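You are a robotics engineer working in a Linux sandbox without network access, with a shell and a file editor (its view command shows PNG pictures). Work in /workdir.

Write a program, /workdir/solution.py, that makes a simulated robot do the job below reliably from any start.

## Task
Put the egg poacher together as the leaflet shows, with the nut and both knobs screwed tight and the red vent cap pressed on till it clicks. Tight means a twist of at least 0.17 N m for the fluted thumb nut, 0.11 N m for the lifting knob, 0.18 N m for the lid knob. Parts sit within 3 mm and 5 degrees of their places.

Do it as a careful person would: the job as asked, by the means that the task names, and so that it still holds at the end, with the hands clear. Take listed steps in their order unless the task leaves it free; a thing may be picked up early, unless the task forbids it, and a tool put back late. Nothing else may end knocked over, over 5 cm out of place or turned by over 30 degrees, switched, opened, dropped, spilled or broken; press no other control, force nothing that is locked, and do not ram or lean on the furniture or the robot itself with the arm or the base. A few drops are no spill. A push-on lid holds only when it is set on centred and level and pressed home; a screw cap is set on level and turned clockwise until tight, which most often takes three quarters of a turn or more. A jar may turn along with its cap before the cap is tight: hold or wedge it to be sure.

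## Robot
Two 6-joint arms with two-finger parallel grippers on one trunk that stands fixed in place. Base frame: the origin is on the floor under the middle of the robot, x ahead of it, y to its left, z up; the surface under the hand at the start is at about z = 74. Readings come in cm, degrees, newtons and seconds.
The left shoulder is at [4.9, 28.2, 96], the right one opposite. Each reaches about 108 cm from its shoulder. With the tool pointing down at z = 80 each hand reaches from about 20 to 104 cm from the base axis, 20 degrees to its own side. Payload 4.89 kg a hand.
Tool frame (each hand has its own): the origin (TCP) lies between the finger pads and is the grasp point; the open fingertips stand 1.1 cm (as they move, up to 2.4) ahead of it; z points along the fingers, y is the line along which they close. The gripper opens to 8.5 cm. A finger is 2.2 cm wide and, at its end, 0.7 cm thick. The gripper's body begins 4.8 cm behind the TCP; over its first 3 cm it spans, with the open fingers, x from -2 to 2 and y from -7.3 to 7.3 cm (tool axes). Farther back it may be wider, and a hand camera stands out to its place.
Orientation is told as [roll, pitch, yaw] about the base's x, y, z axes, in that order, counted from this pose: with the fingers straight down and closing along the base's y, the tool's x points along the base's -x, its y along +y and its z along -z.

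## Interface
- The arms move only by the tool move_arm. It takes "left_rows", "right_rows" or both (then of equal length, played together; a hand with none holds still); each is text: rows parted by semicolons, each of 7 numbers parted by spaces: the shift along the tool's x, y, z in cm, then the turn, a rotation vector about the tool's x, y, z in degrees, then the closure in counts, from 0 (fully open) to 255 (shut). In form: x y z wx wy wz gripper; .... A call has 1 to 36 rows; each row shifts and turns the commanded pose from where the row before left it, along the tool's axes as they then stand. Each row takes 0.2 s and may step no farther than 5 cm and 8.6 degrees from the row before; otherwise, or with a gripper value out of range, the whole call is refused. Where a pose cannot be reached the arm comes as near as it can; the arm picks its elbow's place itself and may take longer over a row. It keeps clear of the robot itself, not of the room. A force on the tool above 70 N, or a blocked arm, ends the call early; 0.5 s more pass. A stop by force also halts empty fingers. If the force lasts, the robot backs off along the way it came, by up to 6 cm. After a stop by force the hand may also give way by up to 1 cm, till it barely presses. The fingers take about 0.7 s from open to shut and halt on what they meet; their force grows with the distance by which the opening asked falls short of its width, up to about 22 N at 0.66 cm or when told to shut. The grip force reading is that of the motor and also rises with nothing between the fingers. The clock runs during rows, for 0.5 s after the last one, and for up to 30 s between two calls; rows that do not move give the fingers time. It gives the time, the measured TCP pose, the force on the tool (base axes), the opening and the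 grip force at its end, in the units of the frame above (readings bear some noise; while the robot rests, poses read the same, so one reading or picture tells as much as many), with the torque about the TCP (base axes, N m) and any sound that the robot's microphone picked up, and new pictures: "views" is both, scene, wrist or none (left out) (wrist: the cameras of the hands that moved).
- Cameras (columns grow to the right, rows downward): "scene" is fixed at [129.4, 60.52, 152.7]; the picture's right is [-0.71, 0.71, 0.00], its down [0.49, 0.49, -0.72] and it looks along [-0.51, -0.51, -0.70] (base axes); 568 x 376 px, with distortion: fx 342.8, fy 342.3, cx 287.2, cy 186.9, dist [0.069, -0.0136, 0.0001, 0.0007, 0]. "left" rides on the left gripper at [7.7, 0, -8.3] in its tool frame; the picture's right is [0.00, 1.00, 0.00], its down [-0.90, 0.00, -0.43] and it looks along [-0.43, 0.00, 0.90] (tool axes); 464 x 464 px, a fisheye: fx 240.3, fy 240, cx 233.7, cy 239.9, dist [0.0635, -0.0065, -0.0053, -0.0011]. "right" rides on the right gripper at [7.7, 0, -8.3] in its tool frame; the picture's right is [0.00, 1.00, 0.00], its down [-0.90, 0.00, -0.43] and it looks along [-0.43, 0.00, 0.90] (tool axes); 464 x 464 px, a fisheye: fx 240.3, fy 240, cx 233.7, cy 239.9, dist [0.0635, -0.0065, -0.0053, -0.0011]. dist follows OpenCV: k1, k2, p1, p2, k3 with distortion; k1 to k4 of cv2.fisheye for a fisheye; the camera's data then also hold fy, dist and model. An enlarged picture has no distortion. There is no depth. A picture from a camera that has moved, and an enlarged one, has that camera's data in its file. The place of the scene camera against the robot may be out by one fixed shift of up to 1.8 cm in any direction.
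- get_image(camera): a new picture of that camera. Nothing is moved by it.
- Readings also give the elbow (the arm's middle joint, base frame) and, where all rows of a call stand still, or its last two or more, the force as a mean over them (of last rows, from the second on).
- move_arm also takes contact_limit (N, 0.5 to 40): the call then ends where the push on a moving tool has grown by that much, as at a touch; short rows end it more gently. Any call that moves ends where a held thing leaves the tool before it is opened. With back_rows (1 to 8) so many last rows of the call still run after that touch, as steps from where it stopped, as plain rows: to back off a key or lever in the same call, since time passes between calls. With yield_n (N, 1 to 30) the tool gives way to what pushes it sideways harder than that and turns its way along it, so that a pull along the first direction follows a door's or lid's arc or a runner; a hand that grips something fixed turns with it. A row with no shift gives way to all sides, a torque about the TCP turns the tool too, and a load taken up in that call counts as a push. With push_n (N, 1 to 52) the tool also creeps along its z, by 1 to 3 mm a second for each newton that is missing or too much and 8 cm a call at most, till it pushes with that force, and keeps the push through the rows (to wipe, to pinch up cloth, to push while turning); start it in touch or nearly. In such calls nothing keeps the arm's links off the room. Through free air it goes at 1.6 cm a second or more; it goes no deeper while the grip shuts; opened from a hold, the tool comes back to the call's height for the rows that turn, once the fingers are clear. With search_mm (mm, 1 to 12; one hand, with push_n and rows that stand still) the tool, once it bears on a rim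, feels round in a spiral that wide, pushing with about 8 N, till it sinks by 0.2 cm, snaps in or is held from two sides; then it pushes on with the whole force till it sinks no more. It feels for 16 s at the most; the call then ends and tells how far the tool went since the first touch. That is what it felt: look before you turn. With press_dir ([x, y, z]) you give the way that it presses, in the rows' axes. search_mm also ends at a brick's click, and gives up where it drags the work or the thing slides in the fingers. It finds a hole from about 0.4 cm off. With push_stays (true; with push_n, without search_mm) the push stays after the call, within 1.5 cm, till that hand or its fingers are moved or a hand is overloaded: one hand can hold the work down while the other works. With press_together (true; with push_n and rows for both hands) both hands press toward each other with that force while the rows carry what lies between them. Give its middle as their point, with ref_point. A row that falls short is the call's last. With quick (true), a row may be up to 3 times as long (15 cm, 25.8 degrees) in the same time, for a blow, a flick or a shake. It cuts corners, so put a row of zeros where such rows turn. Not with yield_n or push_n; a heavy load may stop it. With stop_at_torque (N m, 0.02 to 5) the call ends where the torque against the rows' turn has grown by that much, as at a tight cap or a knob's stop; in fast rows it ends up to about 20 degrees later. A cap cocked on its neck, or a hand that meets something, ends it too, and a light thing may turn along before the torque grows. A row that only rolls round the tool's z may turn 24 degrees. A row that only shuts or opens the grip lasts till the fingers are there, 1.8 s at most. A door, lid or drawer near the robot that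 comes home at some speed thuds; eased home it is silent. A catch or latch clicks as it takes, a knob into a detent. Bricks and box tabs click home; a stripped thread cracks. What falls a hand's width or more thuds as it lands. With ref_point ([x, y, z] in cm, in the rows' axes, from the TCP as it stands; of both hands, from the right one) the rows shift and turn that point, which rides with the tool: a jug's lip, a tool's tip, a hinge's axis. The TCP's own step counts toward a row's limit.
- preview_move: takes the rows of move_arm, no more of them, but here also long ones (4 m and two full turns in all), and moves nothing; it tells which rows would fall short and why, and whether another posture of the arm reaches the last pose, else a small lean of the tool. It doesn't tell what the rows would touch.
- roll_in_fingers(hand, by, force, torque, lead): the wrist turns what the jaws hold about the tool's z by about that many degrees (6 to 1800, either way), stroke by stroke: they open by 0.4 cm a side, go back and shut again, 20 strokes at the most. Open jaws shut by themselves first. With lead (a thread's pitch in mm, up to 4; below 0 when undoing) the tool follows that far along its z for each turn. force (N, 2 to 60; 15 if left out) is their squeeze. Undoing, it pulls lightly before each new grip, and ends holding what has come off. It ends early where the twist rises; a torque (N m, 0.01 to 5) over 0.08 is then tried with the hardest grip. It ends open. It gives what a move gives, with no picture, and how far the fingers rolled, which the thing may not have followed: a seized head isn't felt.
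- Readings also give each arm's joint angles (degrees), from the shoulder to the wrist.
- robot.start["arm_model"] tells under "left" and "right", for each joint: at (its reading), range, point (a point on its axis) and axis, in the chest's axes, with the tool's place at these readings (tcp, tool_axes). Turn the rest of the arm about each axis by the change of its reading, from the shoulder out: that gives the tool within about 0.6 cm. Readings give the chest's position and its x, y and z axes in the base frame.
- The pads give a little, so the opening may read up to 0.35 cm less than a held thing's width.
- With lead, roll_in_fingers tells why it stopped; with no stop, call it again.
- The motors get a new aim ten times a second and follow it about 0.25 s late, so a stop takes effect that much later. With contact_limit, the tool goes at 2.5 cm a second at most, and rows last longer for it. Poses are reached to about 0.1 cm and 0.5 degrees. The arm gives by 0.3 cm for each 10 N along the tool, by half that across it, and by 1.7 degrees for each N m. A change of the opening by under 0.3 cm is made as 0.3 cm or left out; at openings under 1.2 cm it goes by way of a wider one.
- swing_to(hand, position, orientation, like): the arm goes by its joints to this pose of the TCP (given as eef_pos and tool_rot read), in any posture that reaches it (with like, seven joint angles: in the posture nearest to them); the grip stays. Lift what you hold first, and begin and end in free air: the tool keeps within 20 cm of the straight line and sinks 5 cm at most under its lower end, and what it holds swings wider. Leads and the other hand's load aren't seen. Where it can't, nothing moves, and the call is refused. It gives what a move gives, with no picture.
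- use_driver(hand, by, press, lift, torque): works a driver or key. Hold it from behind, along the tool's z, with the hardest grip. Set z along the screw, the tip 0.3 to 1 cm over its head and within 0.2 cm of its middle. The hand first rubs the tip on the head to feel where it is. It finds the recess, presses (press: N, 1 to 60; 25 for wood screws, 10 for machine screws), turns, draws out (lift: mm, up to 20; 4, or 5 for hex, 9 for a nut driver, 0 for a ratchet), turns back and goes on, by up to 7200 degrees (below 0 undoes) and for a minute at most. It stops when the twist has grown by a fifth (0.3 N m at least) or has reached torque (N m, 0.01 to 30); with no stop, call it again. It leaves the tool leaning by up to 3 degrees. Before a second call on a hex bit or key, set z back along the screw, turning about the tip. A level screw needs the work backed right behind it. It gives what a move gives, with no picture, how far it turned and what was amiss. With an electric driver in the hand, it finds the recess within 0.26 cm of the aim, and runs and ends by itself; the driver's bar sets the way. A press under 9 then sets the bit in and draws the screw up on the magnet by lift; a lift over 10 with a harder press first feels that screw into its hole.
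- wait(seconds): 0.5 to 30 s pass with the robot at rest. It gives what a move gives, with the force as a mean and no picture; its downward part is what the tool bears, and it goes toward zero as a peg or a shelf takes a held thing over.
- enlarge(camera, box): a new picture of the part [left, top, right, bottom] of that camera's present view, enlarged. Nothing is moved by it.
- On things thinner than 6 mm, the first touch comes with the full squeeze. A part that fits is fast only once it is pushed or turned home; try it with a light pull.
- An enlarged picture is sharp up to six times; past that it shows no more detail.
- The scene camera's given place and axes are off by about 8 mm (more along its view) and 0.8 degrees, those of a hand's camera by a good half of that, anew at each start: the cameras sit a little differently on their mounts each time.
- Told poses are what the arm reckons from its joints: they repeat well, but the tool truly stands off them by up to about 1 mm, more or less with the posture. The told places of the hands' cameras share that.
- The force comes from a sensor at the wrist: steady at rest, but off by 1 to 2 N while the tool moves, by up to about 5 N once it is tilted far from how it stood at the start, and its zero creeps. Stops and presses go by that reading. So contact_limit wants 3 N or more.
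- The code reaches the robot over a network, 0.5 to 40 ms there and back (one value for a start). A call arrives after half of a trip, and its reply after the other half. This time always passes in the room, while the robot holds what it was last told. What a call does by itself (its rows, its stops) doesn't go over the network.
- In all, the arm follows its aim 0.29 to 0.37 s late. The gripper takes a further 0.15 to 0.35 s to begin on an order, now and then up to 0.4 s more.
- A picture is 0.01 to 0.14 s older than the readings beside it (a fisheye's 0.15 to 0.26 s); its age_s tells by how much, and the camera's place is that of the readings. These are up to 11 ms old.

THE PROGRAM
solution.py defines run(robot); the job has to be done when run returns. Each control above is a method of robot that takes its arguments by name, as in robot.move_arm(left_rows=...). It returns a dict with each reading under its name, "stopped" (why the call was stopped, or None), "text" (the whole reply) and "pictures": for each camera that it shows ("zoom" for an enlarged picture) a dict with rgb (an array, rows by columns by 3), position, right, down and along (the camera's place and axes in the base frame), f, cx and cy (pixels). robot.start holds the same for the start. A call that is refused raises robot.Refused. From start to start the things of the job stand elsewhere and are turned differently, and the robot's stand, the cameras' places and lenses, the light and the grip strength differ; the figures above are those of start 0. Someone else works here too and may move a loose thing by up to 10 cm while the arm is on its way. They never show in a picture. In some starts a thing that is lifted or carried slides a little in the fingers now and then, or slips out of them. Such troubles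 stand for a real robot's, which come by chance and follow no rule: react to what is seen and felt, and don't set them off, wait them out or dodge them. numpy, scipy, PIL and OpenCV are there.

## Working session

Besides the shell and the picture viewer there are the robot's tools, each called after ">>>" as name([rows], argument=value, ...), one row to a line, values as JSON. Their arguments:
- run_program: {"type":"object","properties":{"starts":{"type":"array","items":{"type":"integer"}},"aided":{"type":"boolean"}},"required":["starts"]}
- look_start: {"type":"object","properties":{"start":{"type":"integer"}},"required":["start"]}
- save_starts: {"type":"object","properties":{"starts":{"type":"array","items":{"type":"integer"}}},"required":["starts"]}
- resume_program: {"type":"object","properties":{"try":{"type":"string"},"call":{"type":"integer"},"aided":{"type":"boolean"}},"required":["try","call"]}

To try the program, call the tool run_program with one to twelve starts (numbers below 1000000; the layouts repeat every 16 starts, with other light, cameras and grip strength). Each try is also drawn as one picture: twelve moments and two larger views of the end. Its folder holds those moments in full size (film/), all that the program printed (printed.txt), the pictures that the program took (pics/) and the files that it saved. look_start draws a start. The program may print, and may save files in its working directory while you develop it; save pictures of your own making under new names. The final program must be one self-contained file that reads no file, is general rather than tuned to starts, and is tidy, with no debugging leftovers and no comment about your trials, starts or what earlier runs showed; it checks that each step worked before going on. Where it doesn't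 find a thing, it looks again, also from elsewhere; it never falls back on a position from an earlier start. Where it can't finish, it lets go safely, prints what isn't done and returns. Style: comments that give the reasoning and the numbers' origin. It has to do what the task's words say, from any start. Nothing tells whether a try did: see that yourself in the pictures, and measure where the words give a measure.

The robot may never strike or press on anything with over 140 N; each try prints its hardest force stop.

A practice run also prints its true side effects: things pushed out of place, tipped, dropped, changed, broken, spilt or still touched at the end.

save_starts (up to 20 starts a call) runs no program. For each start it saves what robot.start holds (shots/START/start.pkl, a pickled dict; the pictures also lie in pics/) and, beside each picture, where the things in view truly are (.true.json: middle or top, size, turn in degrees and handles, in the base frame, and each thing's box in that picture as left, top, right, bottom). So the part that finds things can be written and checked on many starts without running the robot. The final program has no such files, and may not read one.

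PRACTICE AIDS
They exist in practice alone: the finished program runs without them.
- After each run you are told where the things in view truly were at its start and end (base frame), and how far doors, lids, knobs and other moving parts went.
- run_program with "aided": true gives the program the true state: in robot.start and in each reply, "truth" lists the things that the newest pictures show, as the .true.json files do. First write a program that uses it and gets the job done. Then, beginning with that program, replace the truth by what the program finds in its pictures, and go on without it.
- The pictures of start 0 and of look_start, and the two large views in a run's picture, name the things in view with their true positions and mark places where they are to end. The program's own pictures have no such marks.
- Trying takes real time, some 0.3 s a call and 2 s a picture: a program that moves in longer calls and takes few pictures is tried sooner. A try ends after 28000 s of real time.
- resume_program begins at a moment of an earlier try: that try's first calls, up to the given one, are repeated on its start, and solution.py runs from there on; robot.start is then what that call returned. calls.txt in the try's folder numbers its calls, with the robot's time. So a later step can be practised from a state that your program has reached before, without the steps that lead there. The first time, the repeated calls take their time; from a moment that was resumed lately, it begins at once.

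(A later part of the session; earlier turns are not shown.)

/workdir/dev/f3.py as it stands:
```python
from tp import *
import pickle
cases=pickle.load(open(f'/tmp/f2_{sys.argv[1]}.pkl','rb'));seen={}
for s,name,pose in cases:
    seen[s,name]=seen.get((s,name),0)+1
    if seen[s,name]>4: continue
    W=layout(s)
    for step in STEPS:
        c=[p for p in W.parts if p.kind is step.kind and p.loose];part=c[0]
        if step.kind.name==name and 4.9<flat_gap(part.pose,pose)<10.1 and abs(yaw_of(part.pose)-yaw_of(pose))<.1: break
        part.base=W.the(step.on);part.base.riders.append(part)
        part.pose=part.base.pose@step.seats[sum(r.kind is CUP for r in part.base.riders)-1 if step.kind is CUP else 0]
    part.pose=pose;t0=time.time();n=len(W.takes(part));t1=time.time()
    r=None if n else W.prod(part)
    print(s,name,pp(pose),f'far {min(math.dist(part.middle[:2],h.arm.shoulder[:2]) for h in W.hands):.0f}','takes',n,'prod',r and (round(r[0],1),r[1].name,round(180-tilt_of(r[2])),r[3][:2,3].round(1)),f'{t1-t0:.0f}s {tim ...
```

```bash
cd /workdir; cat src/50_plan*
```

```text
# ----------------------------------------------------------------------------
# Planning: which hand takes a part with which grip, and by which way it goes
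# ----------------------------------------------------------------------------

LEAST_ROOM = 0.12        # a grip may come this near to other things
TIP_ROOM = 0.08          # its fingertips this near to the table
WAY_ROOM = 1.5           # and an arm on its way this near
CRUISE = 7.5             # the hand crosses the table above any part that may have been moved there
BACK_OFF = 5.0           # the hand looks, and comes in, from this far behind a grip

SWEEP_GAP = 1.0          # the handle comes down this far from a part that it is to push

# goal is the pose in which the move leaves the part; draw is a shift along the table before it is lifted.
Move = namedtuple("Move", "cost hand grip goal draw", defaults=[None])
# A part is wanted in one of poses, held by one of grips; it comes there straight
# from the matching one of entries. With spins the wrist then has to screw it.
Goal = namedtuple("Goal", "poses entries grips spins costs", defaults=[False, 0.0])


def place_balls(poses, balls):
    return np.einsum("mij,kj->mki", poses[:, :3, :3], balls[:, :3]) + poses[:, None, :3, 3]


def tips_height(tools, widths):
    """The height of the lowest corner of the fingertips, shut on these widths."""
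    tips = np.array([(1.1, width / 2 + 0.7, tip_ahead(width)) for width in widths])
    return tools[:, 2, 3] + tools[:, 2, 2] * tips[:, 2] - (abs(tools[:, 2, :2]) * tips[:, :2]).sum(1)


def tiltings(kind, grip, tilt):
    """The turns from upright that give a held part this tilt. A pinched part is turned about the line
    between the pads. The handle, held by its faces, can only be rolled half way off its side, before
    a finger meets the table; but from 58 degrees of tilt it falls flat by itself."""
    closing = grip.hold[:3, 1]
    if abs(closing[2]) < 0.3:
        return [turn(*(t * closing)) for t in {tilt, -tilt}]
    askew = math.degrees(math.atan(closing[1] / closing[2]))
    return [turn(x=t + askew) for t in (tilt, -tilt) if kind is HANDLE and tilt >= 45]


class Planner:
    """Knows the table's height, the parts and the hands."""

    def __init__(self, hands, table):
        self.hands, self.table = hands, table
        self.parts = []
        self.bare = None             # a polygon that is known to be table top
        self.blocked = []            # outlines on it where something unknown was felt
        self.random = np.random.default_rng(0)

    def the(self, kind):
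        return next(part for part in self.parts if part.kind is kind)

    def supposing(self, parts):
        """A planner for a table with these parts on it."""
        other = copy.copy(self)
        other.parts = parts
        return other

    def room(self, points, radii, skip=()):
        """For each row of balls, the least room to the parts."""
        least = np.full(len(points), 9.0)
        radii = np.broadcast_to(radii, points.shape[:2])
        for part in self.parts:
            if part not in skip:
                far = np.linalg.norm(points - part.middle, axis=2) - radii
                rows, cols = np.nonzero(far < 1.5 * part.kind.shape.radius + 3)
                np.minimum.at(least, rows, part.distance(points[rows, cols]) - radii[rows, cols])
        return least

    def arm_room(self, hand, q, opening, skip=(), load=None):
        """The least room of arm, gripper and load (balls in the tool's frame)."""
        poses, gripper = hand.arm.poses(q), hand_balls(round(opening, 1))
        links, radii = hand.arm.balls(q)
        balls = gripper if load is None else np.vstack([gripper, load])
        points, radii = np.concatenate([links, place_balls(poses, balls)], 1), np.r_[radii, balls[:, 3]]
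        least = self.room(points, radii, skip)
        # Grips bring the pads close to the table on purpose; the rest keeps off it.
        height = points[..., 2] - radii - self.table
        height[:, links.shape[1]:links.shape[1] + PAD_BALLS + 20] += 1.0
        return np.minimum(least, height.min(1))

    def pose_costs(self, hand, poses, opening, skip=(), load=None):
        """Low where the hand has room and reach to spare; infinite where it can't be."""
        q, ok = hand.arm.solve(poses)
        costs = np.full(len(poses), np.inf)
        if ok.any():
            room = self.arm_room(hand, q[ok], opening, skip, load)
            elbow, roll = np.degrees(q[ok, 2]), abs(np.degrees(q[ok, 5]))
            strain = np.maximum(25 - elbow, 0) / 15 + np.maximum(roll - 140, 0) / 25 + roll / 400
            costs[ok] = np.where(room < LEAST_ROOM, np.inf, 2 * np.maximum(1.2 - room, 0) ** 2 + strain)
        return costs

    def column_costs(self, hand, part, grips, tools, backs):
        """The cost of gripping or releasing at tools, coming from backs."""
        costs = np.zeros(len(grips))
        for opening in {g.opening for g in grips}:
            rows = np.array([g.opening == opening for g in grips])
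            for share in (0.0, 1.0, 0.5):
                rows &= np.isfinite(costs)
                poses = tools[rows] + share * (backs[rows] - tools[rows])
                costs[rows] = np.maximum(costs[rows], self.pose_costs(hand, poses, opening, [part]))
        return costs

    def table_costs(self, hand, part, poses, grips):
        """The cost of each grip on the part as it lies at poses."""
        holds = np.array([g.hold for g in grips])
        poses = np.broadcast_to(poses, holds.shape)
        tools = poses @ holds
        backs = tools @ shift(z=-BACK_OFF)
        costs = self.column_costs(hand, part, grips, tools, backs)
        # The corners of the shut fingertips must clear the table,
        costs[tips_height(tools, [g.width for g in grips]) < self.table + TIP_ROOM] = np.inf
        # the camera and the gripper's body the part itself,
        rows, bulk = np.isfinite(costs), hand_balls(FULL_OPENING)[-4:]
        own = distance_to(part.kind.body, np.eye(4), place_balls(holds[rows], bulk)) - bulk[:, 3]
        costs[rows] += np.where(own.min(1, initial=9) < 0.3, np.inf, 0)
        # and the part, as it is lifted, the things around it, unless it lies against them already.
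        for share in (0.0, 0.3, 0.65, 1.0):
            rows = np.isfinite(costs)
            lifted = poses[rows] + share * (backs[rows] - tools[rows])
            room = self.room(place_balls(lifted, part.kind.balls), part.kind.balls[:, 3], [part])
            if not share:
                least = np.full(len(grips), np.nan)
                least[rows] = np.minimum(room - 0.3, 0)
            else:
                costs[rows] += np.where(room < least[rows], np.inf, 0.3 * np.maximum(0.8 - room, 0))
        # After a miss, a grip of another kind is tried.
        for missed_by, tool in part.misses:
            alike = (abs(tools - tool)[:, :3] < [0.4, 0.4, 0.4, 1.5]).all((1, 2))
            costs += 1.5 * (missed_by is hand) * alike
        return costs + [g.cost for g in grips]

    def goal_costs(self, hand, part, grip, goal):
        """The cost of putting the part into each of the goal's poses."""
        tools = goal.poses @ grip.hold
        costs = goal.costs + self.column_costs(hand, part, [grip] * len(tools), tools, goal.entries @ grip.hold)
        if goal.spins:       # the wrist will turn clockwise from here, by strokes
            for angle in (40, 80, 120):
                rows = np.isfinite(costs)
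                costs[rows] += 0.2 * self.pose_costs(hand, tools[rows] @ turn(z=angle), grip.opening, [part])
        return costs

    def direct(self, part, pose, goal, hands=None):
        """The best way to take the part from pose straight to its place, or None."""
        best, grips = Move(np.inf, None, None, None), goal.grips
        for hand in hands or self.hands:
            costs = self.table_costs(hand, part, pose, grips)
            for k in np.argsort(costs):
                if costs[k] + np.min(goal.costs) >= best.cost:
                    break
                after = self.goal_costs(hand, part, grips[k], goal)
                if costs[k] + after.min() < best.cost:
                    best = Move(costs[k] + after.min(), hand, grips[k], goal.poses[after.argmin()])
        return best if best.hand else None

    def ease(self, part):
        """The cost of the best grip on a part where it lies."""
        return min(self.table_costs(hand, part, part.pose, part.kind.grips).min() for hand in self.hands)

    def free_places(self, part, pose):
        """Spots for the part on known table top; for each the poses in twelve turns, and their room."""
        low, cell = self.bare.min(0) - 12, 0.5

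        def cells(points):
            return np.rint((points[..., :2] - low) / cell).astype(np.int32)

        ground = np.zeros(cells(self.bare.max(0) + 12)[::-1], np.uint8)
        cv2.fillConvexPoly(ground, cells(self.bare), 1)
        inside = cv2.distanceTransform(ground, cv2.DIST_L2, 5) * cell
        ground[:] = 1
        taken = [apply(other.pose, other.kind.shape.corners) for other in self.parts if other is not part]
        # The handle will stand out over the table and shut in what lies below it.
        taken.append(apply(self.the(PAN).pose @ HANDLE_SEAT, block(-2, 19, -4, 4, 0, 0)))
        for corners in self.blocked + taken:
            cv2.fillConvexPoly(ground, cv2.convexHull(cells(corners)), 0)
        apart = cv2.distanceTransform(ground, cv2.DIST_L2, 5) * cell
        spots = np.argwhere(inside[::6, ::6] > 2)[:, ::-1] * 6 * cell + low
        centred = shift(*-part.kind.shape.middle[:2])
        turns = np.array([level(0, 0, 0, yaw_of(pose) + a) @ centred for a in range(0, 360, 30)])
        balls = part.kind.balls
        col, row = np.moveaxis(cells(place_balls(turns, balls)[None, ..., :2] + spots[:, None, None]), -1, 0)
        rooms = np.where(inside[row, col].min(2) > 0, (apart[row, col] - balls[:, 3]).min(2), 0)
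        return [(spot, shift(*spot, self.table) @ turns, room) for spot, room in zip(spots, rooms) if room.max() > 1.5]

    def set_downs(self, part, pose, places):
        """For each place in turn, the ways to move the part there from pose, the best first."""
        takes = []
        for hand in self.hands:
            costs = self.table_costs(hand, part, pose, part.kind.grips)
            takes += [(costs[k], hand, part.kind.grips[k]) for k in np.argsort(costs)[:4] if np.isfinite(costs[k])]
        turned = np.minimum(np.arange(12), 12 - np.arange(12)) / 20
        for _, poses, rooms in places if takes else []:
            free, moves = rooms > 1.5, []
            for cost, hand, grip in takes:
                costs = cost + turned[free] + self.table_costs(hand, part, poses[free], [grip] * free.sum())
                costs += np.maximum(4 - rooms[free], 0) / 3
                moves += [Move(c, hand, grip, p) for c, p in zip(costs, poses[free]) if c < np.inf]
            yield sorted(moves, key=lambda move: move.cost)

    def fitters(self, part, goal):
        """The hands that could put the part in its place at all."""
        grips = sorted(goal.grips, key=lambda g: g.cost)
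        return [hand for hand in self.hands if any(self.goal_costs(hand, part, g, goal).min() < np.inf for g in grips)]

    def detour(self, part, pose, goal, depth=2):
        """The first move of a way that sets the part down and takes it anew:
        from far off it is fetched with leaning fingers, or passed between hands."""
        hands = self.fitters(part, goal)
        here = apply(pose, part.kind.shape.middle)[:2]

        def dislike(place):
            spot, _, rooms = place
            stretch = {hand: math.dist(spot, hand.arm.shoulder[:2]) for hand in self.hands}
            # Upright fingers reach 90 cm from a shoulder; 80 leaves the elbow high.
            return (math.dist(spot, here) + 4 * max(min(stretch[hand] for hand in hands) - 80, 0)
                    + (len(hands) == 1) * max(max(stretch.values()) - 85, 0) + 5 * max(4 - rooms.max(), 0))

        if not hands:
            return None
        found, halfway = [], []
        for moves in self.set_downs(part, pose, sorted(self.free_places(part, pose), key=dislike)[:60]):
            halfway += moves[:1]
            for move in moves[:5]:
                then = self.direct(part, move.goal, goal, hands)
                if then:
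                    found.append(move._replace(cost=move.cost + then.cost))
                    break
            if len(found) >= 5:
                break
        if not found and depth > 1:
            for move in sorted(halfway, key=lambda move: move.cost)[:6]:
                then = self.detour(part, move.goal, goal, depth - 1)
                if then:
                    return move._replace(cost=move.cost + then.cost + 2)
        return min(found, key=lambda move: move.cost, default=None)

    def takes(self, part):
        """The grips that can be had on a fallen part, as moves without a goal; the best come first."""
        grips = list(part.kind.grips) if tilt_of(part.pose) < 45 else EDGEWISE_GRIPS * (part.kind is HANDLE)
        grips += fallen_grips(part.kind, part.pose) if part.kind.girth else []
        moves = [Move(cost, hand, grip, None) for hand in self.hands if grips
                 for cost, grip in zip(self.table_costs(hand, part, part.pose, grips), grips) if cost < np.inf]
        return sorted(moves or self.draws(part, grips), key=lambda move: move.cost)

    def draws(self, part, grips):
        """The shortest moves that draw a part out from under something, such as the pan's bracket."""
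        def within_reach(hand, pose, grips):
            tools = np.array([pose @ grip.hold for grip in grips]).reshape(-1, 4, 4)
            costs = self.column_costs(hand, part, grips, tools, tools @ shift(z=-BACK_OFF))
            return [grip for grip, cost in zip(grips, costs) if cost < np.inf]

        balls, moves = part.kind.balls, []
        first = {hand: within_reach(hand, part.pose, grips) for hand in self.hands}
        for length in (3, 6, 9):
            for heading, hand in itertools.product(range(0, 360, 30), self.hands):
                path = np.array([shift(*far * turn(z=heading)[:3, 0]) for far in np.linspace(0, length, 7)])
                room = self.room(place_balls(path @ part.pose, balls), balls[:, 3], [part])
                free = first[hand] if room.min() > min(room[0] - 0.1, 0.1) else []
                for step in path[2::2]:
                    free = within_reach(hand, step @ part.pose, free)
                costs = self.table_costs(hand, part, path[-1] @ part.pose, free) if free else []
                moves += [Move(cost, hand, grip, None, path[-1]) for cost, grip in zip(costs, free) if cost < np.inf]
            if moves:
                break
        return moves

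    def stand(self, part, takes):
        """The best way to set a part down near by with one of these grips, and as nearly
        upright as the hand can lean. What can't be stood up at once is laid with its
        top toward the robot, from where the next grip can do more."""
        places, around = self.free_places(part, part.pose), {}
        for hand in {move.hand for move in takes}:
            dislikes = [math.dist(spot, part.middle[:2]) / 20 + max(math.dist(spot, hand.arm.shoulder[:2]) - 78, 0) / 4
                        + max(4 - rooms.max(), 0) / 3 for spot, _, rooms in places]
            around[hand] = [(pose, dislikes[k] + max(3 - room, 0) / 3) for k in np.argsort(dislikes)[:30]
                            for pose, room in zip(*places[k][1:]) if room > 1.5]
        for tilt in (0, 10, 25, 45, 70, 90, 120, None):
            if tilt is None:     # as it lies
                turns = [(move, shift(*-part.pose[:3, 3]) @ part.pose) for move in takes]
            else:
                turns = [(move, T) for move in takes for T in tiltings(part.kind, move.grip, tilt)]
            # The gripper's body meets the table when the fingers lean by 70 degrees.
            turns = [(move, part.kind.shape.resting(T, 0)) for move, T in turns
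                     if tilt_of(T @ move.grip.hold) > 110 and around[move.hand]]
            unlike, found = {}, []
            for move, T in turns:
                tool = T @ move.grip.hold
                if tips_height(tool[None], [move.grip.width])[0] > TIP_ROOM:
                    unlike.setdefault((move.hand, *tool[2, :3].round(2)), (move, T))
            for move, T in list(unlike.values())[:16]:
                poses, costs = map(np.array, zip(*around[move.hand]))
                poses = poses @ T
                outward = (poses[:, :2, 2] * (poses[:, :2, 3] - move.hand.arm.shoulder[:2])).sum(1) / 80
                costs += move.cost + outward + self.table_costs(move.hand, part, poses, [move.grip] * len(poses))
                found += [move._replace(cost=costs.min(), goal=poses[costs.argmin()])] * bool(costs.min() < np.inf)
            if found:
                return min(found, key=lambda move: move.cost)
        raise Trouble(f"no way was found to move the {part.kind.name}")

    def ease_alone(self, part, pose):
        """How easy a grip would be at pose with the other loose parts out of the way."""
        moved = Part(part.kind, pose)
        return self.supposing([moved] + [other for other in self.parts if not other.loose]).ease(moved)

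    def pushes(self, part, pusher=None):
        """The straight pushes that would leave a part easier to grip. For each: a frame at its middle
        that faces the way of the push, the pusher's shifts along it, and what the grip then costs."""
        ease = self.ease_alone(part, part.pose)
        for heading, length in itertools.product(range(0, 360, 15), (6, 8.5, 11)):
            way = level(*part.middle[:2], self.table, heading)
            path = np.array([shift(*(far * way[:3, 0])) for far in np.linspace(0, length, 7)])
            moved = shift(*(length - SWEEP_GAP) * way[:3, 0]) @ part.pose
            room = self.room(place_balls(path[2:] @ part.pose, part.kind.balls), part.kind.balls[:, 3], [part, pusher])
            if room.min() > 0.3 and cv2.pointPolygonTest(self.bare.astype(np.float32), moved[:2, 3], False) >= 0:
                if (then := self.ease_alone(part, moved)) < ease - 0.5:
                    yield way, path, then

    def prod(self, part):
        """The best push with the shut fingertips, for a part that no grip can be had on. They
        need room on one side of it only, and may come in at any angle."""
        tips = np.array([grip.hold for grip in pinch(0.2, 0, ALL_ROUND)])
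        corners, options = apply(part.pose, part.kind.shape.corners), []
        for (way, path, then), hand in itertools.product(self.pushes(part), self.hands):
            # They come down on the line through its middle, as near behind it as there is room.
            for behind in np.arange(2, 2 + np.ptp(corners @ way[:3, 0]) / 2 + 3):
                tools = way @ shift(-behind) @ tips
                costs = np.maximum(self.pose_costs(hand, tools, 0),
                                   self.pose_costs(hand, tools @ shift(z=-BACK_OFF), 0))
                for step in path[2::2]:
                    rows = np.isfinite(costs)
                    costs[rows] = np.maximum(costs[rows], self.pose_costs(hand, step @ tools[rows], 0, [part]))
                if costs.min() < np.inf:
                    options.append((costs.min() + then + behind / 4, hand, tools[costs.argmin()], path[-1]))
                    break
        return min(options, key=lambda option: option[0], default=None)

    def sweeps(self, part):
        """The strokes with the handle that would push a part to where it is easier to grip, as a
        goal: they begin at its poses and end at its entries, and cost what the grip then would."""
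        handle, strokes = self.the(HANDLE), []
        # The handle pushes with a side, 3 cm from either end, or less surely with an end.
        faces = [(turn(z=90 * side) @ shift(-x, 1.3 * side), 0) for side in (1, -1) for x in (2.0, 13.5)]
        faces += [(shift(-16.7), 0.7), (turn(z=180) @ shift(1.1), 0.7)]
        for (way, path, then), (face, cost) in itertools.product(self.pushes(part, handle), faces):
            poses = path @ way @ shift(-part.kind.shape.radius - SWEEP_GAP) @ face
            if self.room(place_balls(poses, HANDLE.balls), HANDLE.balls[:, 3], [part, handle]).min() > 0.3:
                strokes.append((poses[0], poses[-1], then + cost))
        if strokes:
            starts, ends, costs = map(np.array, zip(*strokes))
            goal = Goal(starts, ends, [g for g in HANDLE.grips if abs(g.hold[2, 1]) < 0.01], costs=costs)
            if self.direct(handle, handle.pose, goal) or self.detour(handle, handle.pose, goal):
                return goal
        return None

    def lifted_posture(self, hand, pose, height):
        """The posture that far above pose, drawn in toward the shoulder as need be."""
        inward = np.r_[hand.arm.shoulder[:2] - pose[:2, 3], 0]
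        poses = np.array([shift(*(inward * k / np.linalg.norm(inward) + height * UP)) @ pose for k in range(0, 16)])
        q, _ = hand.arm.solve(poses)
        return q[np.argmax(q[:, 2] > math.radians(14))]

    def way(self, hand, start, goal, opening, skip=(), load=None):
        """Poses from start to goal. The arm goes by its joints, which keeps it
        within reach, and as low as the things on the table allow."""
        ends, _ = hand.arm.solve(np.array([start, goal]))
        other = next(other for other in self.hands if other is not hand)
        (theirs, radii), bulk = other.arm.balls(other.posture), hand_balls(FULL_OPENING)[-4:]
        theirs = np.vstack([theirs, apply(other.pose, bulk[:, :3]), other.pose[:3, 3]])
        radii = np.r_[radii, bulk[:, 3], 7]      # the last ball holds the open fingers

        def room(q):
            least = self.arm_room(hand, q, opening, skip, load)
            ours, our_radii = hand.arm.balls(q)
            ours = np.concatenate([ours, hand.arm.poses(q)[:, None, :3, 3]], 1)
            apart = np.linalg.norm(ours[:, :, None] - theirs, axis=3) - np.r_[our_radii, 10][:, None] - radii
            return np.minimum(least, apart.min((1, 2)))

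        def through(vias):
            knots = np.array([ends[0], *vias, ends[1]])
            poses = hand.arm.poses(knots)
            steps = [math.ceil(max(gap(a, b)[0] / 1.2, np.degrees(abs(qb - qa)).max() / 4, 1))
                     for a, b, qa, qb in zip(poses, poses[1:], knots, knots[1:])]
            return np.vstack([knots[:1]] + [np.linspace(a, b, n + 1)[1:] for a, b, n in zip(knots, knots[1:], steps)])

        def candidates():
            yield []
            for up, down in sorted(itertools.product((0, 3, 7, 12, 18, 26, 34), repeat=2), key=sum)[1:]:
                yield [self.lifted_posture(hand, start, up), self.lifted_posture(hand, goal, down)]
            for _ in range(250):
                vias = [self.lifted_posture(hand, shift(*self.random.normal(0, 7, 2)) @ pose,
                                            self.random.uniform(0, 30)) for pose in (start, goal)]
                for via in vias:
                    via[3:5] *= self.random.random()
                    via[5] = ends[0, 5] + (ends[1, 5] - ends[0, 5]) * self.random.random()
                yield vias

        def height(poses):
            balls = np.vstack([hand_balls(round(opening, 1))] + [load] * (load is not None))
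            return (place_balls(poses, balls)[..., 2] - balls[:, 3]).min(1) - self.table

        at_ends, end_heights = room(ends) - 0.1, height(np.array([start, goal])) - 0.3
        for tried, vias in enumerate(candidates()):
            q = through(vias)
            poses = hand.arm.poses(q)
            # Near a low or cramped end, what is asked for grows from what that end has.
            from_ends = [np.linalg.norm(poses[:, :3, 3] - pose[:3, 3], axis=1) for pose in (start, goal)]
            cruise = np.minimum(CRUISE, np.min([h + 0.4 * d for h, d in zip(end_heights, from_ends)], 0))
            if tried < 100 and (height(poses) < cruise).any():
                continue
            needed = np.min([a + 0.15 * np.maximum(d - 2, 0) for a, d in zip(at_ends, from_ends)], 0)
            needed = np.minimum(needed, WAY_ROOM)
            if (room(q[::4]) >= needed[::4]).all() and (room(q) >= needed).all():
                return poses
        return None
```

```bash
cd /workdir; cat /tmp/bash_jobs.1000/870c05eaf349/stdout | tail -30; cd dev; (timeout 3000 python3 f3.py 0 > /tmp/f3_0.txt 2>&1 &) ; (timeout 3000 python3 f3.py 8 > /tmp/f3_8.txt 2>&1 &) ; cd ..; cat src/60_work*
```

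```text
8 lifting knob (49.40 36.30 74.00 y-42.0 t0.0) far 44 ease 0.0 5 16
9 handle (98.20 15.35 74.00 y60.0 t0.0) far 98 ease 2.8 11 16
9 vent cap (101.10 7.00 74.00 y-66.0 t0.0) far 101 ease inf 8 16
10 cup (101.40 21.40 74.00 y67.0 t0.0) far 98 ease 1.6 2 16
10 finger guard (95.60 0.10 74.00 y-89.0 t0.0) far 99 ease inf 8 16
12 vent cap (94.80 -9.30 74.00 y104.0 t0.0) far 95 ease 0.9 9 16
13 cup (63.30 20.70 74.00 y-8.0 t0.0) far 61 ease 2.6 3 16
15 handle (98.62 2.73 74.00 y-102.0 t0.0) far 98 ease 3.4 8 16
15 cup (101.50 14.10 74.00 y81.0 t0.0) far 99 ease 1.8 8 16
15 vent cap (82.80 21.70 74.00 y-8.0 t0.0) far 79 ease 0.3 2 16
{'handle': 0.148, 'nut': 0.0, 'trivet': 0.0, 'plate': 0.0, 'lifting knob': 0.039, 'cup': 0.025, 'lid': 0.0, 'finger guard': 0.062, 'lid knob': 0.0, 'vent cap': 0.148} 0.038461538461538464
0 lifting knob (100.40 10.50 74.00 y3.0 t0.0) far 100 ease 4.2 9 16
0 cup (82.00 24.00 74.00 y-59.0 t0.0) far 78 ease 1.3 1 16
0 vent cap (71.90 24.30 74.00 y58.0 t0.0) far 68 ease 0.0 1 16
1 cup (66.10 19.50 74.00 y-180.0 t0.0) far 64 ease inf 1 16
2 nut (79.70 12.50 74.00 y-29.0 t0.0) far 79 ease 0.5 3 16
2 cup (107.10 12.60 74.00 y153.0 t0.0) far 105 ease 2.2 5 16
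2 vent cap (97.00 -7.10 74.00 y41.0 t0.0) far 97 ease inf 7 16
3 nut (81.40 16.10 74.00 y-133.0 t0.0) far 80 ease 0.0 4 16
3 cup (82.00 23.20 74.00 y-179.0 t0.0) far 78 ease 0.0 3 16
3 cup (62.80 20.30 74.00 y-166.0 t0.0) far 61 ease 0.0 1 16
3 vent cap (91.70 8.30 74.00 y-4.0 t0.0) far 92 ease 0.5 4 16
5 cup (81.80 21.80 74.00 y8.0 t0.0) far 78 ease inf 1 16
5 cup (100.40 29.30 74.00 y51.0 t0.0) far 95 ease 1.0 7 16
6 vent cap (98.90 -6.40 74.00 y-90.0 t0.0) far 99 ease inf 10 16
7 lifting knob (107.40 47.90 74.00 y71.0 t0.0) far 102 ease inf 12 16
7 cup (99.70 17.10 74.00 y155.0 t0.0) far 97 ease 1.0 1 16
7 cup (109.40 29.80 74.00 y145.0 t0.0) far 104 ease inf 5 16
7 vent cap (81.10 27.90 74.00 y-109.0 t0.0) far 76 ease 1.5 1 16
{'handle': 0.0, 'nut': 0.055, 'trivet': 0.0, 'plate': 0.0, 'lifting knob': 0.164, 'cup': 0.049, 'lid': 0.0, 'finger guard': 0.0, 'lid knob': 0.0, 'vent cap': 0.18} 0.04567307692307692
# ----------------------------------------------------------------------------
# Moving about, and finding out where things are
# ----------------------------------------------------------------------------

# TCP places (x, y to the hand's own side, height over the table) that together
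# show all that the arms reach; the later ones are for a second look.
LOOKOUTS = [(60, 12, 36), (84, 12, 32), (84, 42, 32), (58, 45, 34)]
MORE_LOOKOUTS = [(45, 30, 38), (72, 28, 33), (72, 0, 34), (72, 58, 33), (90, 28, 31), (42, 55, 36)]
LEAST_SCORE = 0.55       # a part in plain view scores over 0.7 by its colours
LEAST_SHARE = 0.42       # and shows edges along over half its outline; a wrong one seldom 0.4
FAINT = 0.2              # the score of the faintest patch that is worth a look, and of a mere guess

Finding = namedtuple("Finding", "merit part hand view")
Clue = namedtuple("Clue", "score middle span")
Hint = namedtuple("Hint", "merit pose view floor")


def shows(part, views, pose):
    """Whether the pictures show the part at this pose. More is asked of a coloured one that stands free,
    which has edges all round, and of the loose handle, half of whose outline fits any straight edge."""
    plain = part.kind in HUE_OF and not part.fallen or part.kind is HANDLE and part.loose
    return evidence(part.look.shape, views, pose)[1] > (0.58 if plain else LEAST_SHARE)


def all_round(kind, pose):
    """The corners of a pan whose bracket may lie anywhere around it."""
    return np.vstack([apply(pose @ turn(z=a), kind.shape.corners) for a in range(0, 360, 45)])


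def alike(kind, other):
    """Whether two different kinds are so near in size that one may be taken for the other."""
    return kind is not other and 2 / 3 < kind.shape.radius / other.shape.radius < 3 / 2


def best_choice(findings):
    """The findings that best fill the leaflet's list without standing on one another. A lid
    may pass for a better pan than the pan itself, so each is also tried as the first choice."""
    clashes = {(a.part, b.part) for a in findings for b in findings if a is b or a.part.covers(b.part.middle)}

    def taking(order):
        chosen = []
        for finding in order:
            part, others = finding.part, [other.part for other in chosen]
            if (sum(other.kind is part.kind for other in others) < COUNTS[part.kind]
                    and not any((part, other) in clashes or (other, part) in clashes for other in others)):
                chosen.append(finding)
        return chosen

    order, best = sorted(findings, key=lambda finding: -finding.merit), []
    for first in order:
        best = max(best, taking([first] + best + order), key=lambda chosen: sum(f.merit for f in chosen))
    return best


class Surveyor(Planner):
    def rest_pose(self, hand):
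        """Out to its own side and high, where it hides nothing and leaves the other hand the table."""
        return tool_pose((48, math.copysign(58, hand.arm.shoulder[1]), self.table + 38), 0)

    def load_of(self, hand):
        if not hand.part:
            return None
        balls = hand.part.kind.balls.copy()
        balls[:, :3] = apply(inv(hand.hold), balls[:, :3])
        return balls

    def check_hold(self, hand):
        """The fingers shut further if the part has left them."""
        part = hand.part
        if part and hand.opening < 0.6 * hand.grip.width:
            if part.base:
                part.part_from_base()
            part.pose = hand.held_pose
            part.pose = shift(*part.middle[:2], self.table) @ shift(*-part.kind.shape.middle[:2])
            part.lost, hand.part, hand.tare = True, None, None
            if flat_gap(part.pose, self.the(PAN).pose) < 20 and self.the(LID).loose:      # it may have struck the cups
                for other in self.parts:
                    other.checked &= other.kind is not CUP
            raise Trouble(f"the {part.kind.name} has slipped out of the fingers")

    def rest(self, hand):
        if gap(hand.pose, self.rest_pose(hand))[0] > 3:
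            self.drive(hand, self.rest_pose(hand), hand.opening)

    def travel(self, hand, goal, opening=None):
        """Brings a hand to goal by a free way; the other one makes room first."""
        for other in self.hands:
            if other is not hand:
                self.rest(other)
        self.drive(hand, goal, hand.opening if opening is None else opening)

    def drive(self, hand, goal, opening):
        way = self.way(hand, hand.pose, goal, max(opening, hand.opening), [hand.part], self.load_of(hand))
        if way is None:
            raise Trouble("there is no free way")
        if not hand.part:
            hand.set_closure(opening)
        hand.tare = None
        reply = hand.play(paced(way, 3.0 if hand.part else 4.0), still=2)
        self.check_hold(hand)
        if reply["stopped"]:
            raise Trouble(f"the {hand.name} arm was stopped: {reply['stopped']}")

    def viewpoint(self, hand, point, yaw, lean, distance):
        """The tool's pose that has point in the middle of the picture."""
        pose = tool_pose((0, 0, 0), yaw, lean)
        camera = pose @ hand.camera
        return shift(*(point - distance * camera[:3, 2] - camera[:3, 3])) @ pose

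    def heading_to(self, hand, point):
        return math.degrees(math.atan2(*(point - hand.arm.shoulder)[1::-1]))

    def go_to_see(self, point, distance, heading=None, lean=0, part=None):
        """Brings a camera about that far from point, as nearly as it can with this heading
        (else its arm's) and lean, and so that nothing hides the part. Gives its hand."""
        options = []
        for hand in self.hands:
            first = self.heading_to(hand, point) if heading is None else heading
            angles = list(itertools.product(range(-150, 181, 30), (0, -12, 12, 24)))
            poses = np.array([self.viewpoint(hand, point, first + a, b, distance) for a, b in angles])
            costs = self.pose_costs(hand, poses, FULL_OPENING, [part])
            costs += [abs(a) / 150 + abs(b - lean) / 30 for a, b in angles]
            if part:
                sights = point + np.linspace(0.1, 0.7, 30)[:, None] * ((poses @ hand.camera)[:, None, :3, 3] - point)
                costs += np.maximum(1 - self.room(sights, 0, [part]), 0)
            options += [(cost + flat_gap(hand.pose, pose) / 100, hand, pose)
                        for cost, pose in zip(costs, poses) if np.isfinite(cost)]
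        if not options:
            raise Trouble("no camera can be brought there")
        _, hand, pose = min(options, key=lambda option: option[0])
        self.travel(hand, pose, FULL_OPENING)
        return hand

    def lookouts(self, places):
        """Visits these lookouts with each hand, as far as it can."""
        for hand in self.hands:
            for x, y, height in places:
                pose = tool_pose((x, math.copysign(y, hand.arm.shoulder[1]), self.table + height), 0)
                if np.isfinite(self.pose_costs(hand, pose[None], FULL_OPENING)[0]):
                    self.travel(hand, pose, FULL_OPENING)
                    yield hand

    def on_table(self, view, pose):
        """The pose moved along the line of sight till it stands on the table."""
        way = pose[:3, 3] - view.pose[:3, 3]
        return level(*(pose[:3, 3] + way * (self.table - pose[2, 3]) / way[2]), yaw_of(pose))

    def scan(self, hand, view, kinds, known):
        """Takes a close look at whatever resembles one of kinds and is not a known part."""
        hues, findings = HueMap(view, self.table), []
        for kind in kinds:
            for score, _, pose in hues.sightings(kind, COUNTS[kind] + 1):
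                part = Part(kind, pose)
                sure = known + [finding.part for finding in findings if finding.merit > 0.6]
                if score < LEAST_SCORE or any(o.covers(part.middle) and not alike(o.kind, kind) for o in sure):
                    continue
                close = hand.close_up(all_round(kind, pose) if kind is PAN else apply(pose, kind.shape.corners), 1.5)
                pose, share = identify(kind, close, pose)
                if share > LEAST_SHARE:
                    findings.append(Finding(score * share, Part(kind, self.on_table(close, pose)), hand, close))
        return findings

    def survey(self):
        """Finds every part and the leaflet, and calibrates both hand cameras."""
        self.parts = [Part(UNSEEN, shift(z=self.table))]
        views, findings, chosen = [], [], []
        for places in (LOOKOUTS, MORE_LOOKOUTS):
            for hand in self.lookouts(places):
                views.append(hand.picture())
                findings += self.scan(hand, views[-1], COUNTS, [f.part for f in findings if f.merit > 0.6])
            chosen = best_choice(findings)
            missing = [kind.name for kind, count in COUNTS.items() if sum(c.part.kind is kind for c in chosen) < count]
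            if not missing:
                break
        else:
            raise Trouble(f"the {' and the '.join(missing)} could not be found")
        self.parts = [Part(LEAFLET, find_leaflet(views, self.table))] + [finding.part for finding in chosen]

        self.table = float(np.mean([self.calibrate(hand) for hand in self.hands[::-1]]))
        for view in views:
            hand = min(self.hands, key=lambda h: np.linalg.norm(view.told[:3, 3] - h.arm.shoulder))
            view.pose = view.told @ hand.mount
        self.the(LEAFLET).pose = find_leaflet(views, self.table)
        for _, part, hand, view in chosen:
            seen = inv(view.pose) @ part.pose
            view.pose = view.told @ hand.mount
            part.pose = self.on_table(view, view.pose @ seen)
        corners = np.vstack([apply(part.pose, part.kind.shape.corners)[:, :2]
                             for part in self.parts if part.kind is not LEAFLET])
        self.bare = corners[ConvexHull(corners).vertices]
        self.look_at_each()

    def look_at_each(self):
        """From a lookout a small part may be placed 2 cm wrongly, which is too much to tell
        whether it is within reach or in the way. So each one is measured from near by."""
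        self.find_pan()
        for part in sorted(self.parts, key=lambda part: part.middle[1]):
            if part.loose:
                with suppress(Trouble):      # it is then looked for
                    self.measure(self.go_to_see(part.middle, 20 + part.kind.shape.radius, part=part), part, 2.0, 180)

    def calibrate(self, hand):
        """Measures how the camera sits on its mount, by looking at one part
        from five sides. Gives the height of the part's foot: the table's."""
        orbit = [(-110, 0, 1.15), (-55, 20, 0.9), (0, -20, 1.1), (55, 15, 0.9), (110, 0, 1.15)]
        tours = []
        for part in self.parts:
            if part.kind in (PLATE, CUP, LID):
                heading, distance = self.heading_to(hand, part.middle), 20 + part.kind.shape.radius
                poses = np.array([self.viewpoint(hand, part.middle, heading + a, lean, distance * k)
                                  for a, lean, k in orbit])
                costs = self.pose_costs(hand, poses, FULL_OPENING)
                tours.append((np.minimum(costs, 3).sum() + 2 * (part.kind is LID), part, poses[np.isfinite(costs)]))
        for _, part, poses in sorted(tours, key=lambda tour: tour[0]):
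            views = []
            for pose in poses:
                self.travel(hand, pose, FULL_OPENING)
                views.append(hand.close_up(apply(part.pose, part.kind.shape.corners), 2.0))
            if len(views) >= 3:
                mount, pose, share = fit_mount(part.kind.shape, views, part.pose)
                if share > 0.7:
                    hand.mount = mount
                    return pose[2, 3]
        raise Trouble(f"the {hand.name} camera could not be calibrated")

    def screens(self, part, eye):
        """The solids of other parts that stand in front of this one, and the share of it that they leave in sight."""
        corners = apply(part.pose, part.look.shape.corners)
        probes, found = corners[::len(corners) // 150 + 1], []
        seen = np.ones(len(probes), bool)
        for other in self.parts:
            if other is not part and not other.astray and other.kind is not part.look.includes:
                back = inv(other.pose)
                for solid in other.kind.shape.solids:
                    hidden = solid.hides(apply(back, probes), apply(back, eye), 0.3)
                    found += [(solid, other.pose)] * bool(hidden.any())
                    seen &= ~hidden
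        return found, seen.mean()

    def views_of(self, hand, part, margin, focus=None):
        """Close-ups of a part and of a spot on it; the parts in front of it become blinds."""
        if hand.part:
            hand.part.pose = hand.held_pose
        views = [hand.close_up(apply(part.pose, patch), margin) for patch in part.look.patches]
        views += [] if focus is None else [hand.close_up(focus[None])]
        screens, _ = self.screens(part, views[0].pose[:3, 3])
        for view in views:
            view.blinds += screens
        return views

    def measure(self, hand, part, span=1.2, sweep=0.0, focus=None):
        """Corrects the pose of a part that stands where it was, or near by."""
        views = self.views_of(hand, part, span, focus)
        pose, _ = locate(part.look, views, part.pose, span, 0 if part.fallen else sweep, on_the_level(part.pose))
        if not shows(part, views, pose):
            part.lost = True
            raise Trouble(f"the {part.kind.name} is not where it was")
        part.move(pose)

    def searching(self, point):
        """Brings a camera over point from several sides, then over the whole table."""
        for distance, heading in ((32, None), (38, 80), (38, -80)):
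            with suppress(Trouble):
                yield self.go_to_see(point, distance, heading)
        yield from self.lookouts(LOOKOUTS + MORE_LOOKOUTS)

    def room_for(self, part, poses):
        """How far a lost part would be from the known ones; below 0 it would sink into them."""
        known = self.supposing([other for other in self.parts if not other.astray])
        return known.room(place_balls(poses, part.kind.balls), part.kind.balls[:, 3])

    def could_rest(self, part, pose):
        """Whether it would neither float nor sink. Bodies are told as solid, so a
        part in a hollow seems to sink by up to half its radius."""
        room, height = self.room_for(part, pose[None])[0], part.kind.shape.lowest(pose) - self.table
        stands = height < 0.8 and (part.kind.girth or abs(wrap(tilt_of(pose), 90)) < 8)      # else it must lean
        return height > -0.5 and room > -0.5 * (1 + part.kind.shape.radius) and bool(stands or room < 0.8)

    def clues(self, view, part, last):
        """Where a lost part may lie: at patches of its hue that no other part explains, on the table or
        on what stands in front of it. A grey part makes no patch on others, so there it is guessed."""
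        kind, pan, clues = part.kind, self.the(PAN), []
        known = [other for other in self.parts if not other.astray
                 and (kind not in HUE_OF or other.kind in (kind, LEAFLET))]
        for score, _, pose in HueMap(view, self.table, known).sightings(kind, 4, True):
            way = view.pose[:3, 3] - pose[:3, 3]
            poses = np.array([shift(*(way * height / way[2])) @ pose for height in np.arange(0, 15, 0.25)])
            free = self.room_for(part, poses) > -0.4
            landings = [poses[0], *poses[1:][free[1:] & ~free[:-1]]]
            clues += [Clue(min(score, 0.6), apply(landing, kind.shape.middle), 2.5)
                      for landing in landings if score > FAINT]
        if kind not in HUE_OF and flat_gap(last, pan.pose) < 30:
            heights = (0.45, 4.0, 7.0) if self.the(LID).loose else (8.5,)       # its floor, the plate, its rim; the lid
            clues += [Clue(FAINT, pan.pose[:3, 3] + (z + kind.shape.middle[2]) * UP, 9.0) for z in heights]
        return clues + [Clue(FAINT, apply(last, kind.shape.middle), 8.0)] * (not kind.girth)

    def hint(self, hand, part, clue):
        """The pose near a clue that best matches one close-up."""
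        kind = part.kind
        part.pose = shift(*clue.middle - kind.shape.middle)
        views = self.views_of(hand, part, clue.span + 2.5)
        floor = part.pose[2, 3] if part.pose[2, 3] < self.table + 1 else None
        starts = guesses(kind, views, clue.middle, clue.span, floor)
        fits = [climb(kind, views, starts[0], 2.0 * (floor is None))] + settled(kind, views, starts, floor)
        # One picture tells little of the distance, so a pose that would float or sink only counts for less.
        if floor is not None and not kind.girth:
            fits = [(pose, share - 0.2 * (not self.could_rest(part, pose))) for pose, share in fits]
        pose, share = max(fits, key=lambda result: result[1])
        # A few edges fit anywhere, so a pose that is mostly hidden counts for less.
        in_view = views[0].unhidden(apply(pose, kind.shape.corners)).mean()
        return Hint(clue.score + share * min(1, 1.5 * in_view), pose, views[0], floor)

    def examine(self, part, hint):
        """Looks from three sides, slanting enough to show a bore, to tell how a
        part lies. Gives whether it is there."""
        kind, views, part.pose = part.kind, [hint.view], hint.pose
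        first = math.degrees(math.atan2(*(part.middle - hint.view.pose[:3, 3])[1::-1]))
        for heading in (first, first + 120, first - 120):
            hand = self.go_to_see(part.middle, 20 + kind.shape.radius, heading, 24 if kind.girth else 0, part)
            views += self.views_of(hand, part, 3.5)
        pose, _ = climb(kind, views, hint.pose, 3.0 * (hint.floor is None))
        views, middle = views[1:], apply(pose, kind.shape.middle)
        starts = guesses(kind, views, middle, 2, hint.floor)
        fits = [climb(kind, views, start) for start in starts]
        fits += settled(kind, views, [hint.pose] + starts, hint.floor)
        pose = max([pose] + [found for found, _ in fits],
                   key=lambda pose: (self.could_rest(part, pose), evidence(kind.whole, views, pose)))
        part.fallen = tilt_of(pose) > 5 or pose[2, 3] > self.table + 0.4 or flat_gap(pose, self.the(PAN).pose) < 9
        if part.fallen:
            part.pose, _ = locate(kind, views, pose, 0.3, 180, ANY_POSE)
        else:
            part.pose, _ = locate(kind, views, level(*pose[:2, 3], self.table, yaw_of(pose)), 0.3, 180)
        return self.could_rest(part, part.pose) and shows(part, views, part.pose)

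    def find_again(self, part):
        """Looks for a loose part that was moved or has fallen, first at the likeliest
        and nearest spots. No spot is tried more than twice."""
        last, tried = part.pose, []
        for hand in self.searching(part.middle):
            view = hand.picture()
            clues = [clue for clue in self.clues(view, part, last) if view.inside(view.pixels(clue.middle), 40)
                     and sum(math.dist(clue.middle, other) < 2 for other in tried) < 2]
            tried += [clue.middle for clue in clues]
            hints = [self.hint(hand, part, clue) for clue in clues]
            for hint in sorted(hints, key=lambda hint: flat_gap(hint.pose, last) / 100 - hint.merit)[:3]:
                with suppress(Trouble):      # a false hint may lie out of reach
                    if hint.merit > FAINT + LEAST_SHARE - 0.05 and self.examine(part, hint):
                        part.lost = False
                        return
            part.pose = last
        raise Trouble(f"the {part.kind.name} was not found again")

    def find_pan(self):
        """Looks for the pan by its edges, since what is in it changes its colours."""
        pan = self.the(PAN)
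        last = pan.pose
        for hand in self.searching(pan.middle):
            pose = search(pan.look.shape, [hand.picture()], [last @ turn(z=a) for a in range(-90, 91, 4)], 12, 0.5, 80)
            pan.move(locate(pan.look, [hand.close_up(all_round(pan.look, pose), 1.5)], pose, 1.5, 180)[0])
            pose, share = locate(pan.look, self.views_of(hand, pan, 1.0), pan.pose, 1.0, 10)
            if share > LEAST_SHARE + 0.1:
                pan.move(pose)
                for part in self.parts:
                    part.lost &= part.loose
                return
            pan.move(last)
        raise Trouble("the pan was not found")

    def look_around(self, point):
        """Makes sure of the parts that may have been moved, by up to 10 cm, into the way of a hand at point."""
        for part in self.parts:
            if (part.loose or part.kind is PAN) and not part.lost and part.distance(point[None])[0] < 16:
                with suppress(Trouble):
                    self.measure(self.go_to_see(part.middle, 20 + part.kind.shape.radius, part=part), part, sweep=10)
```

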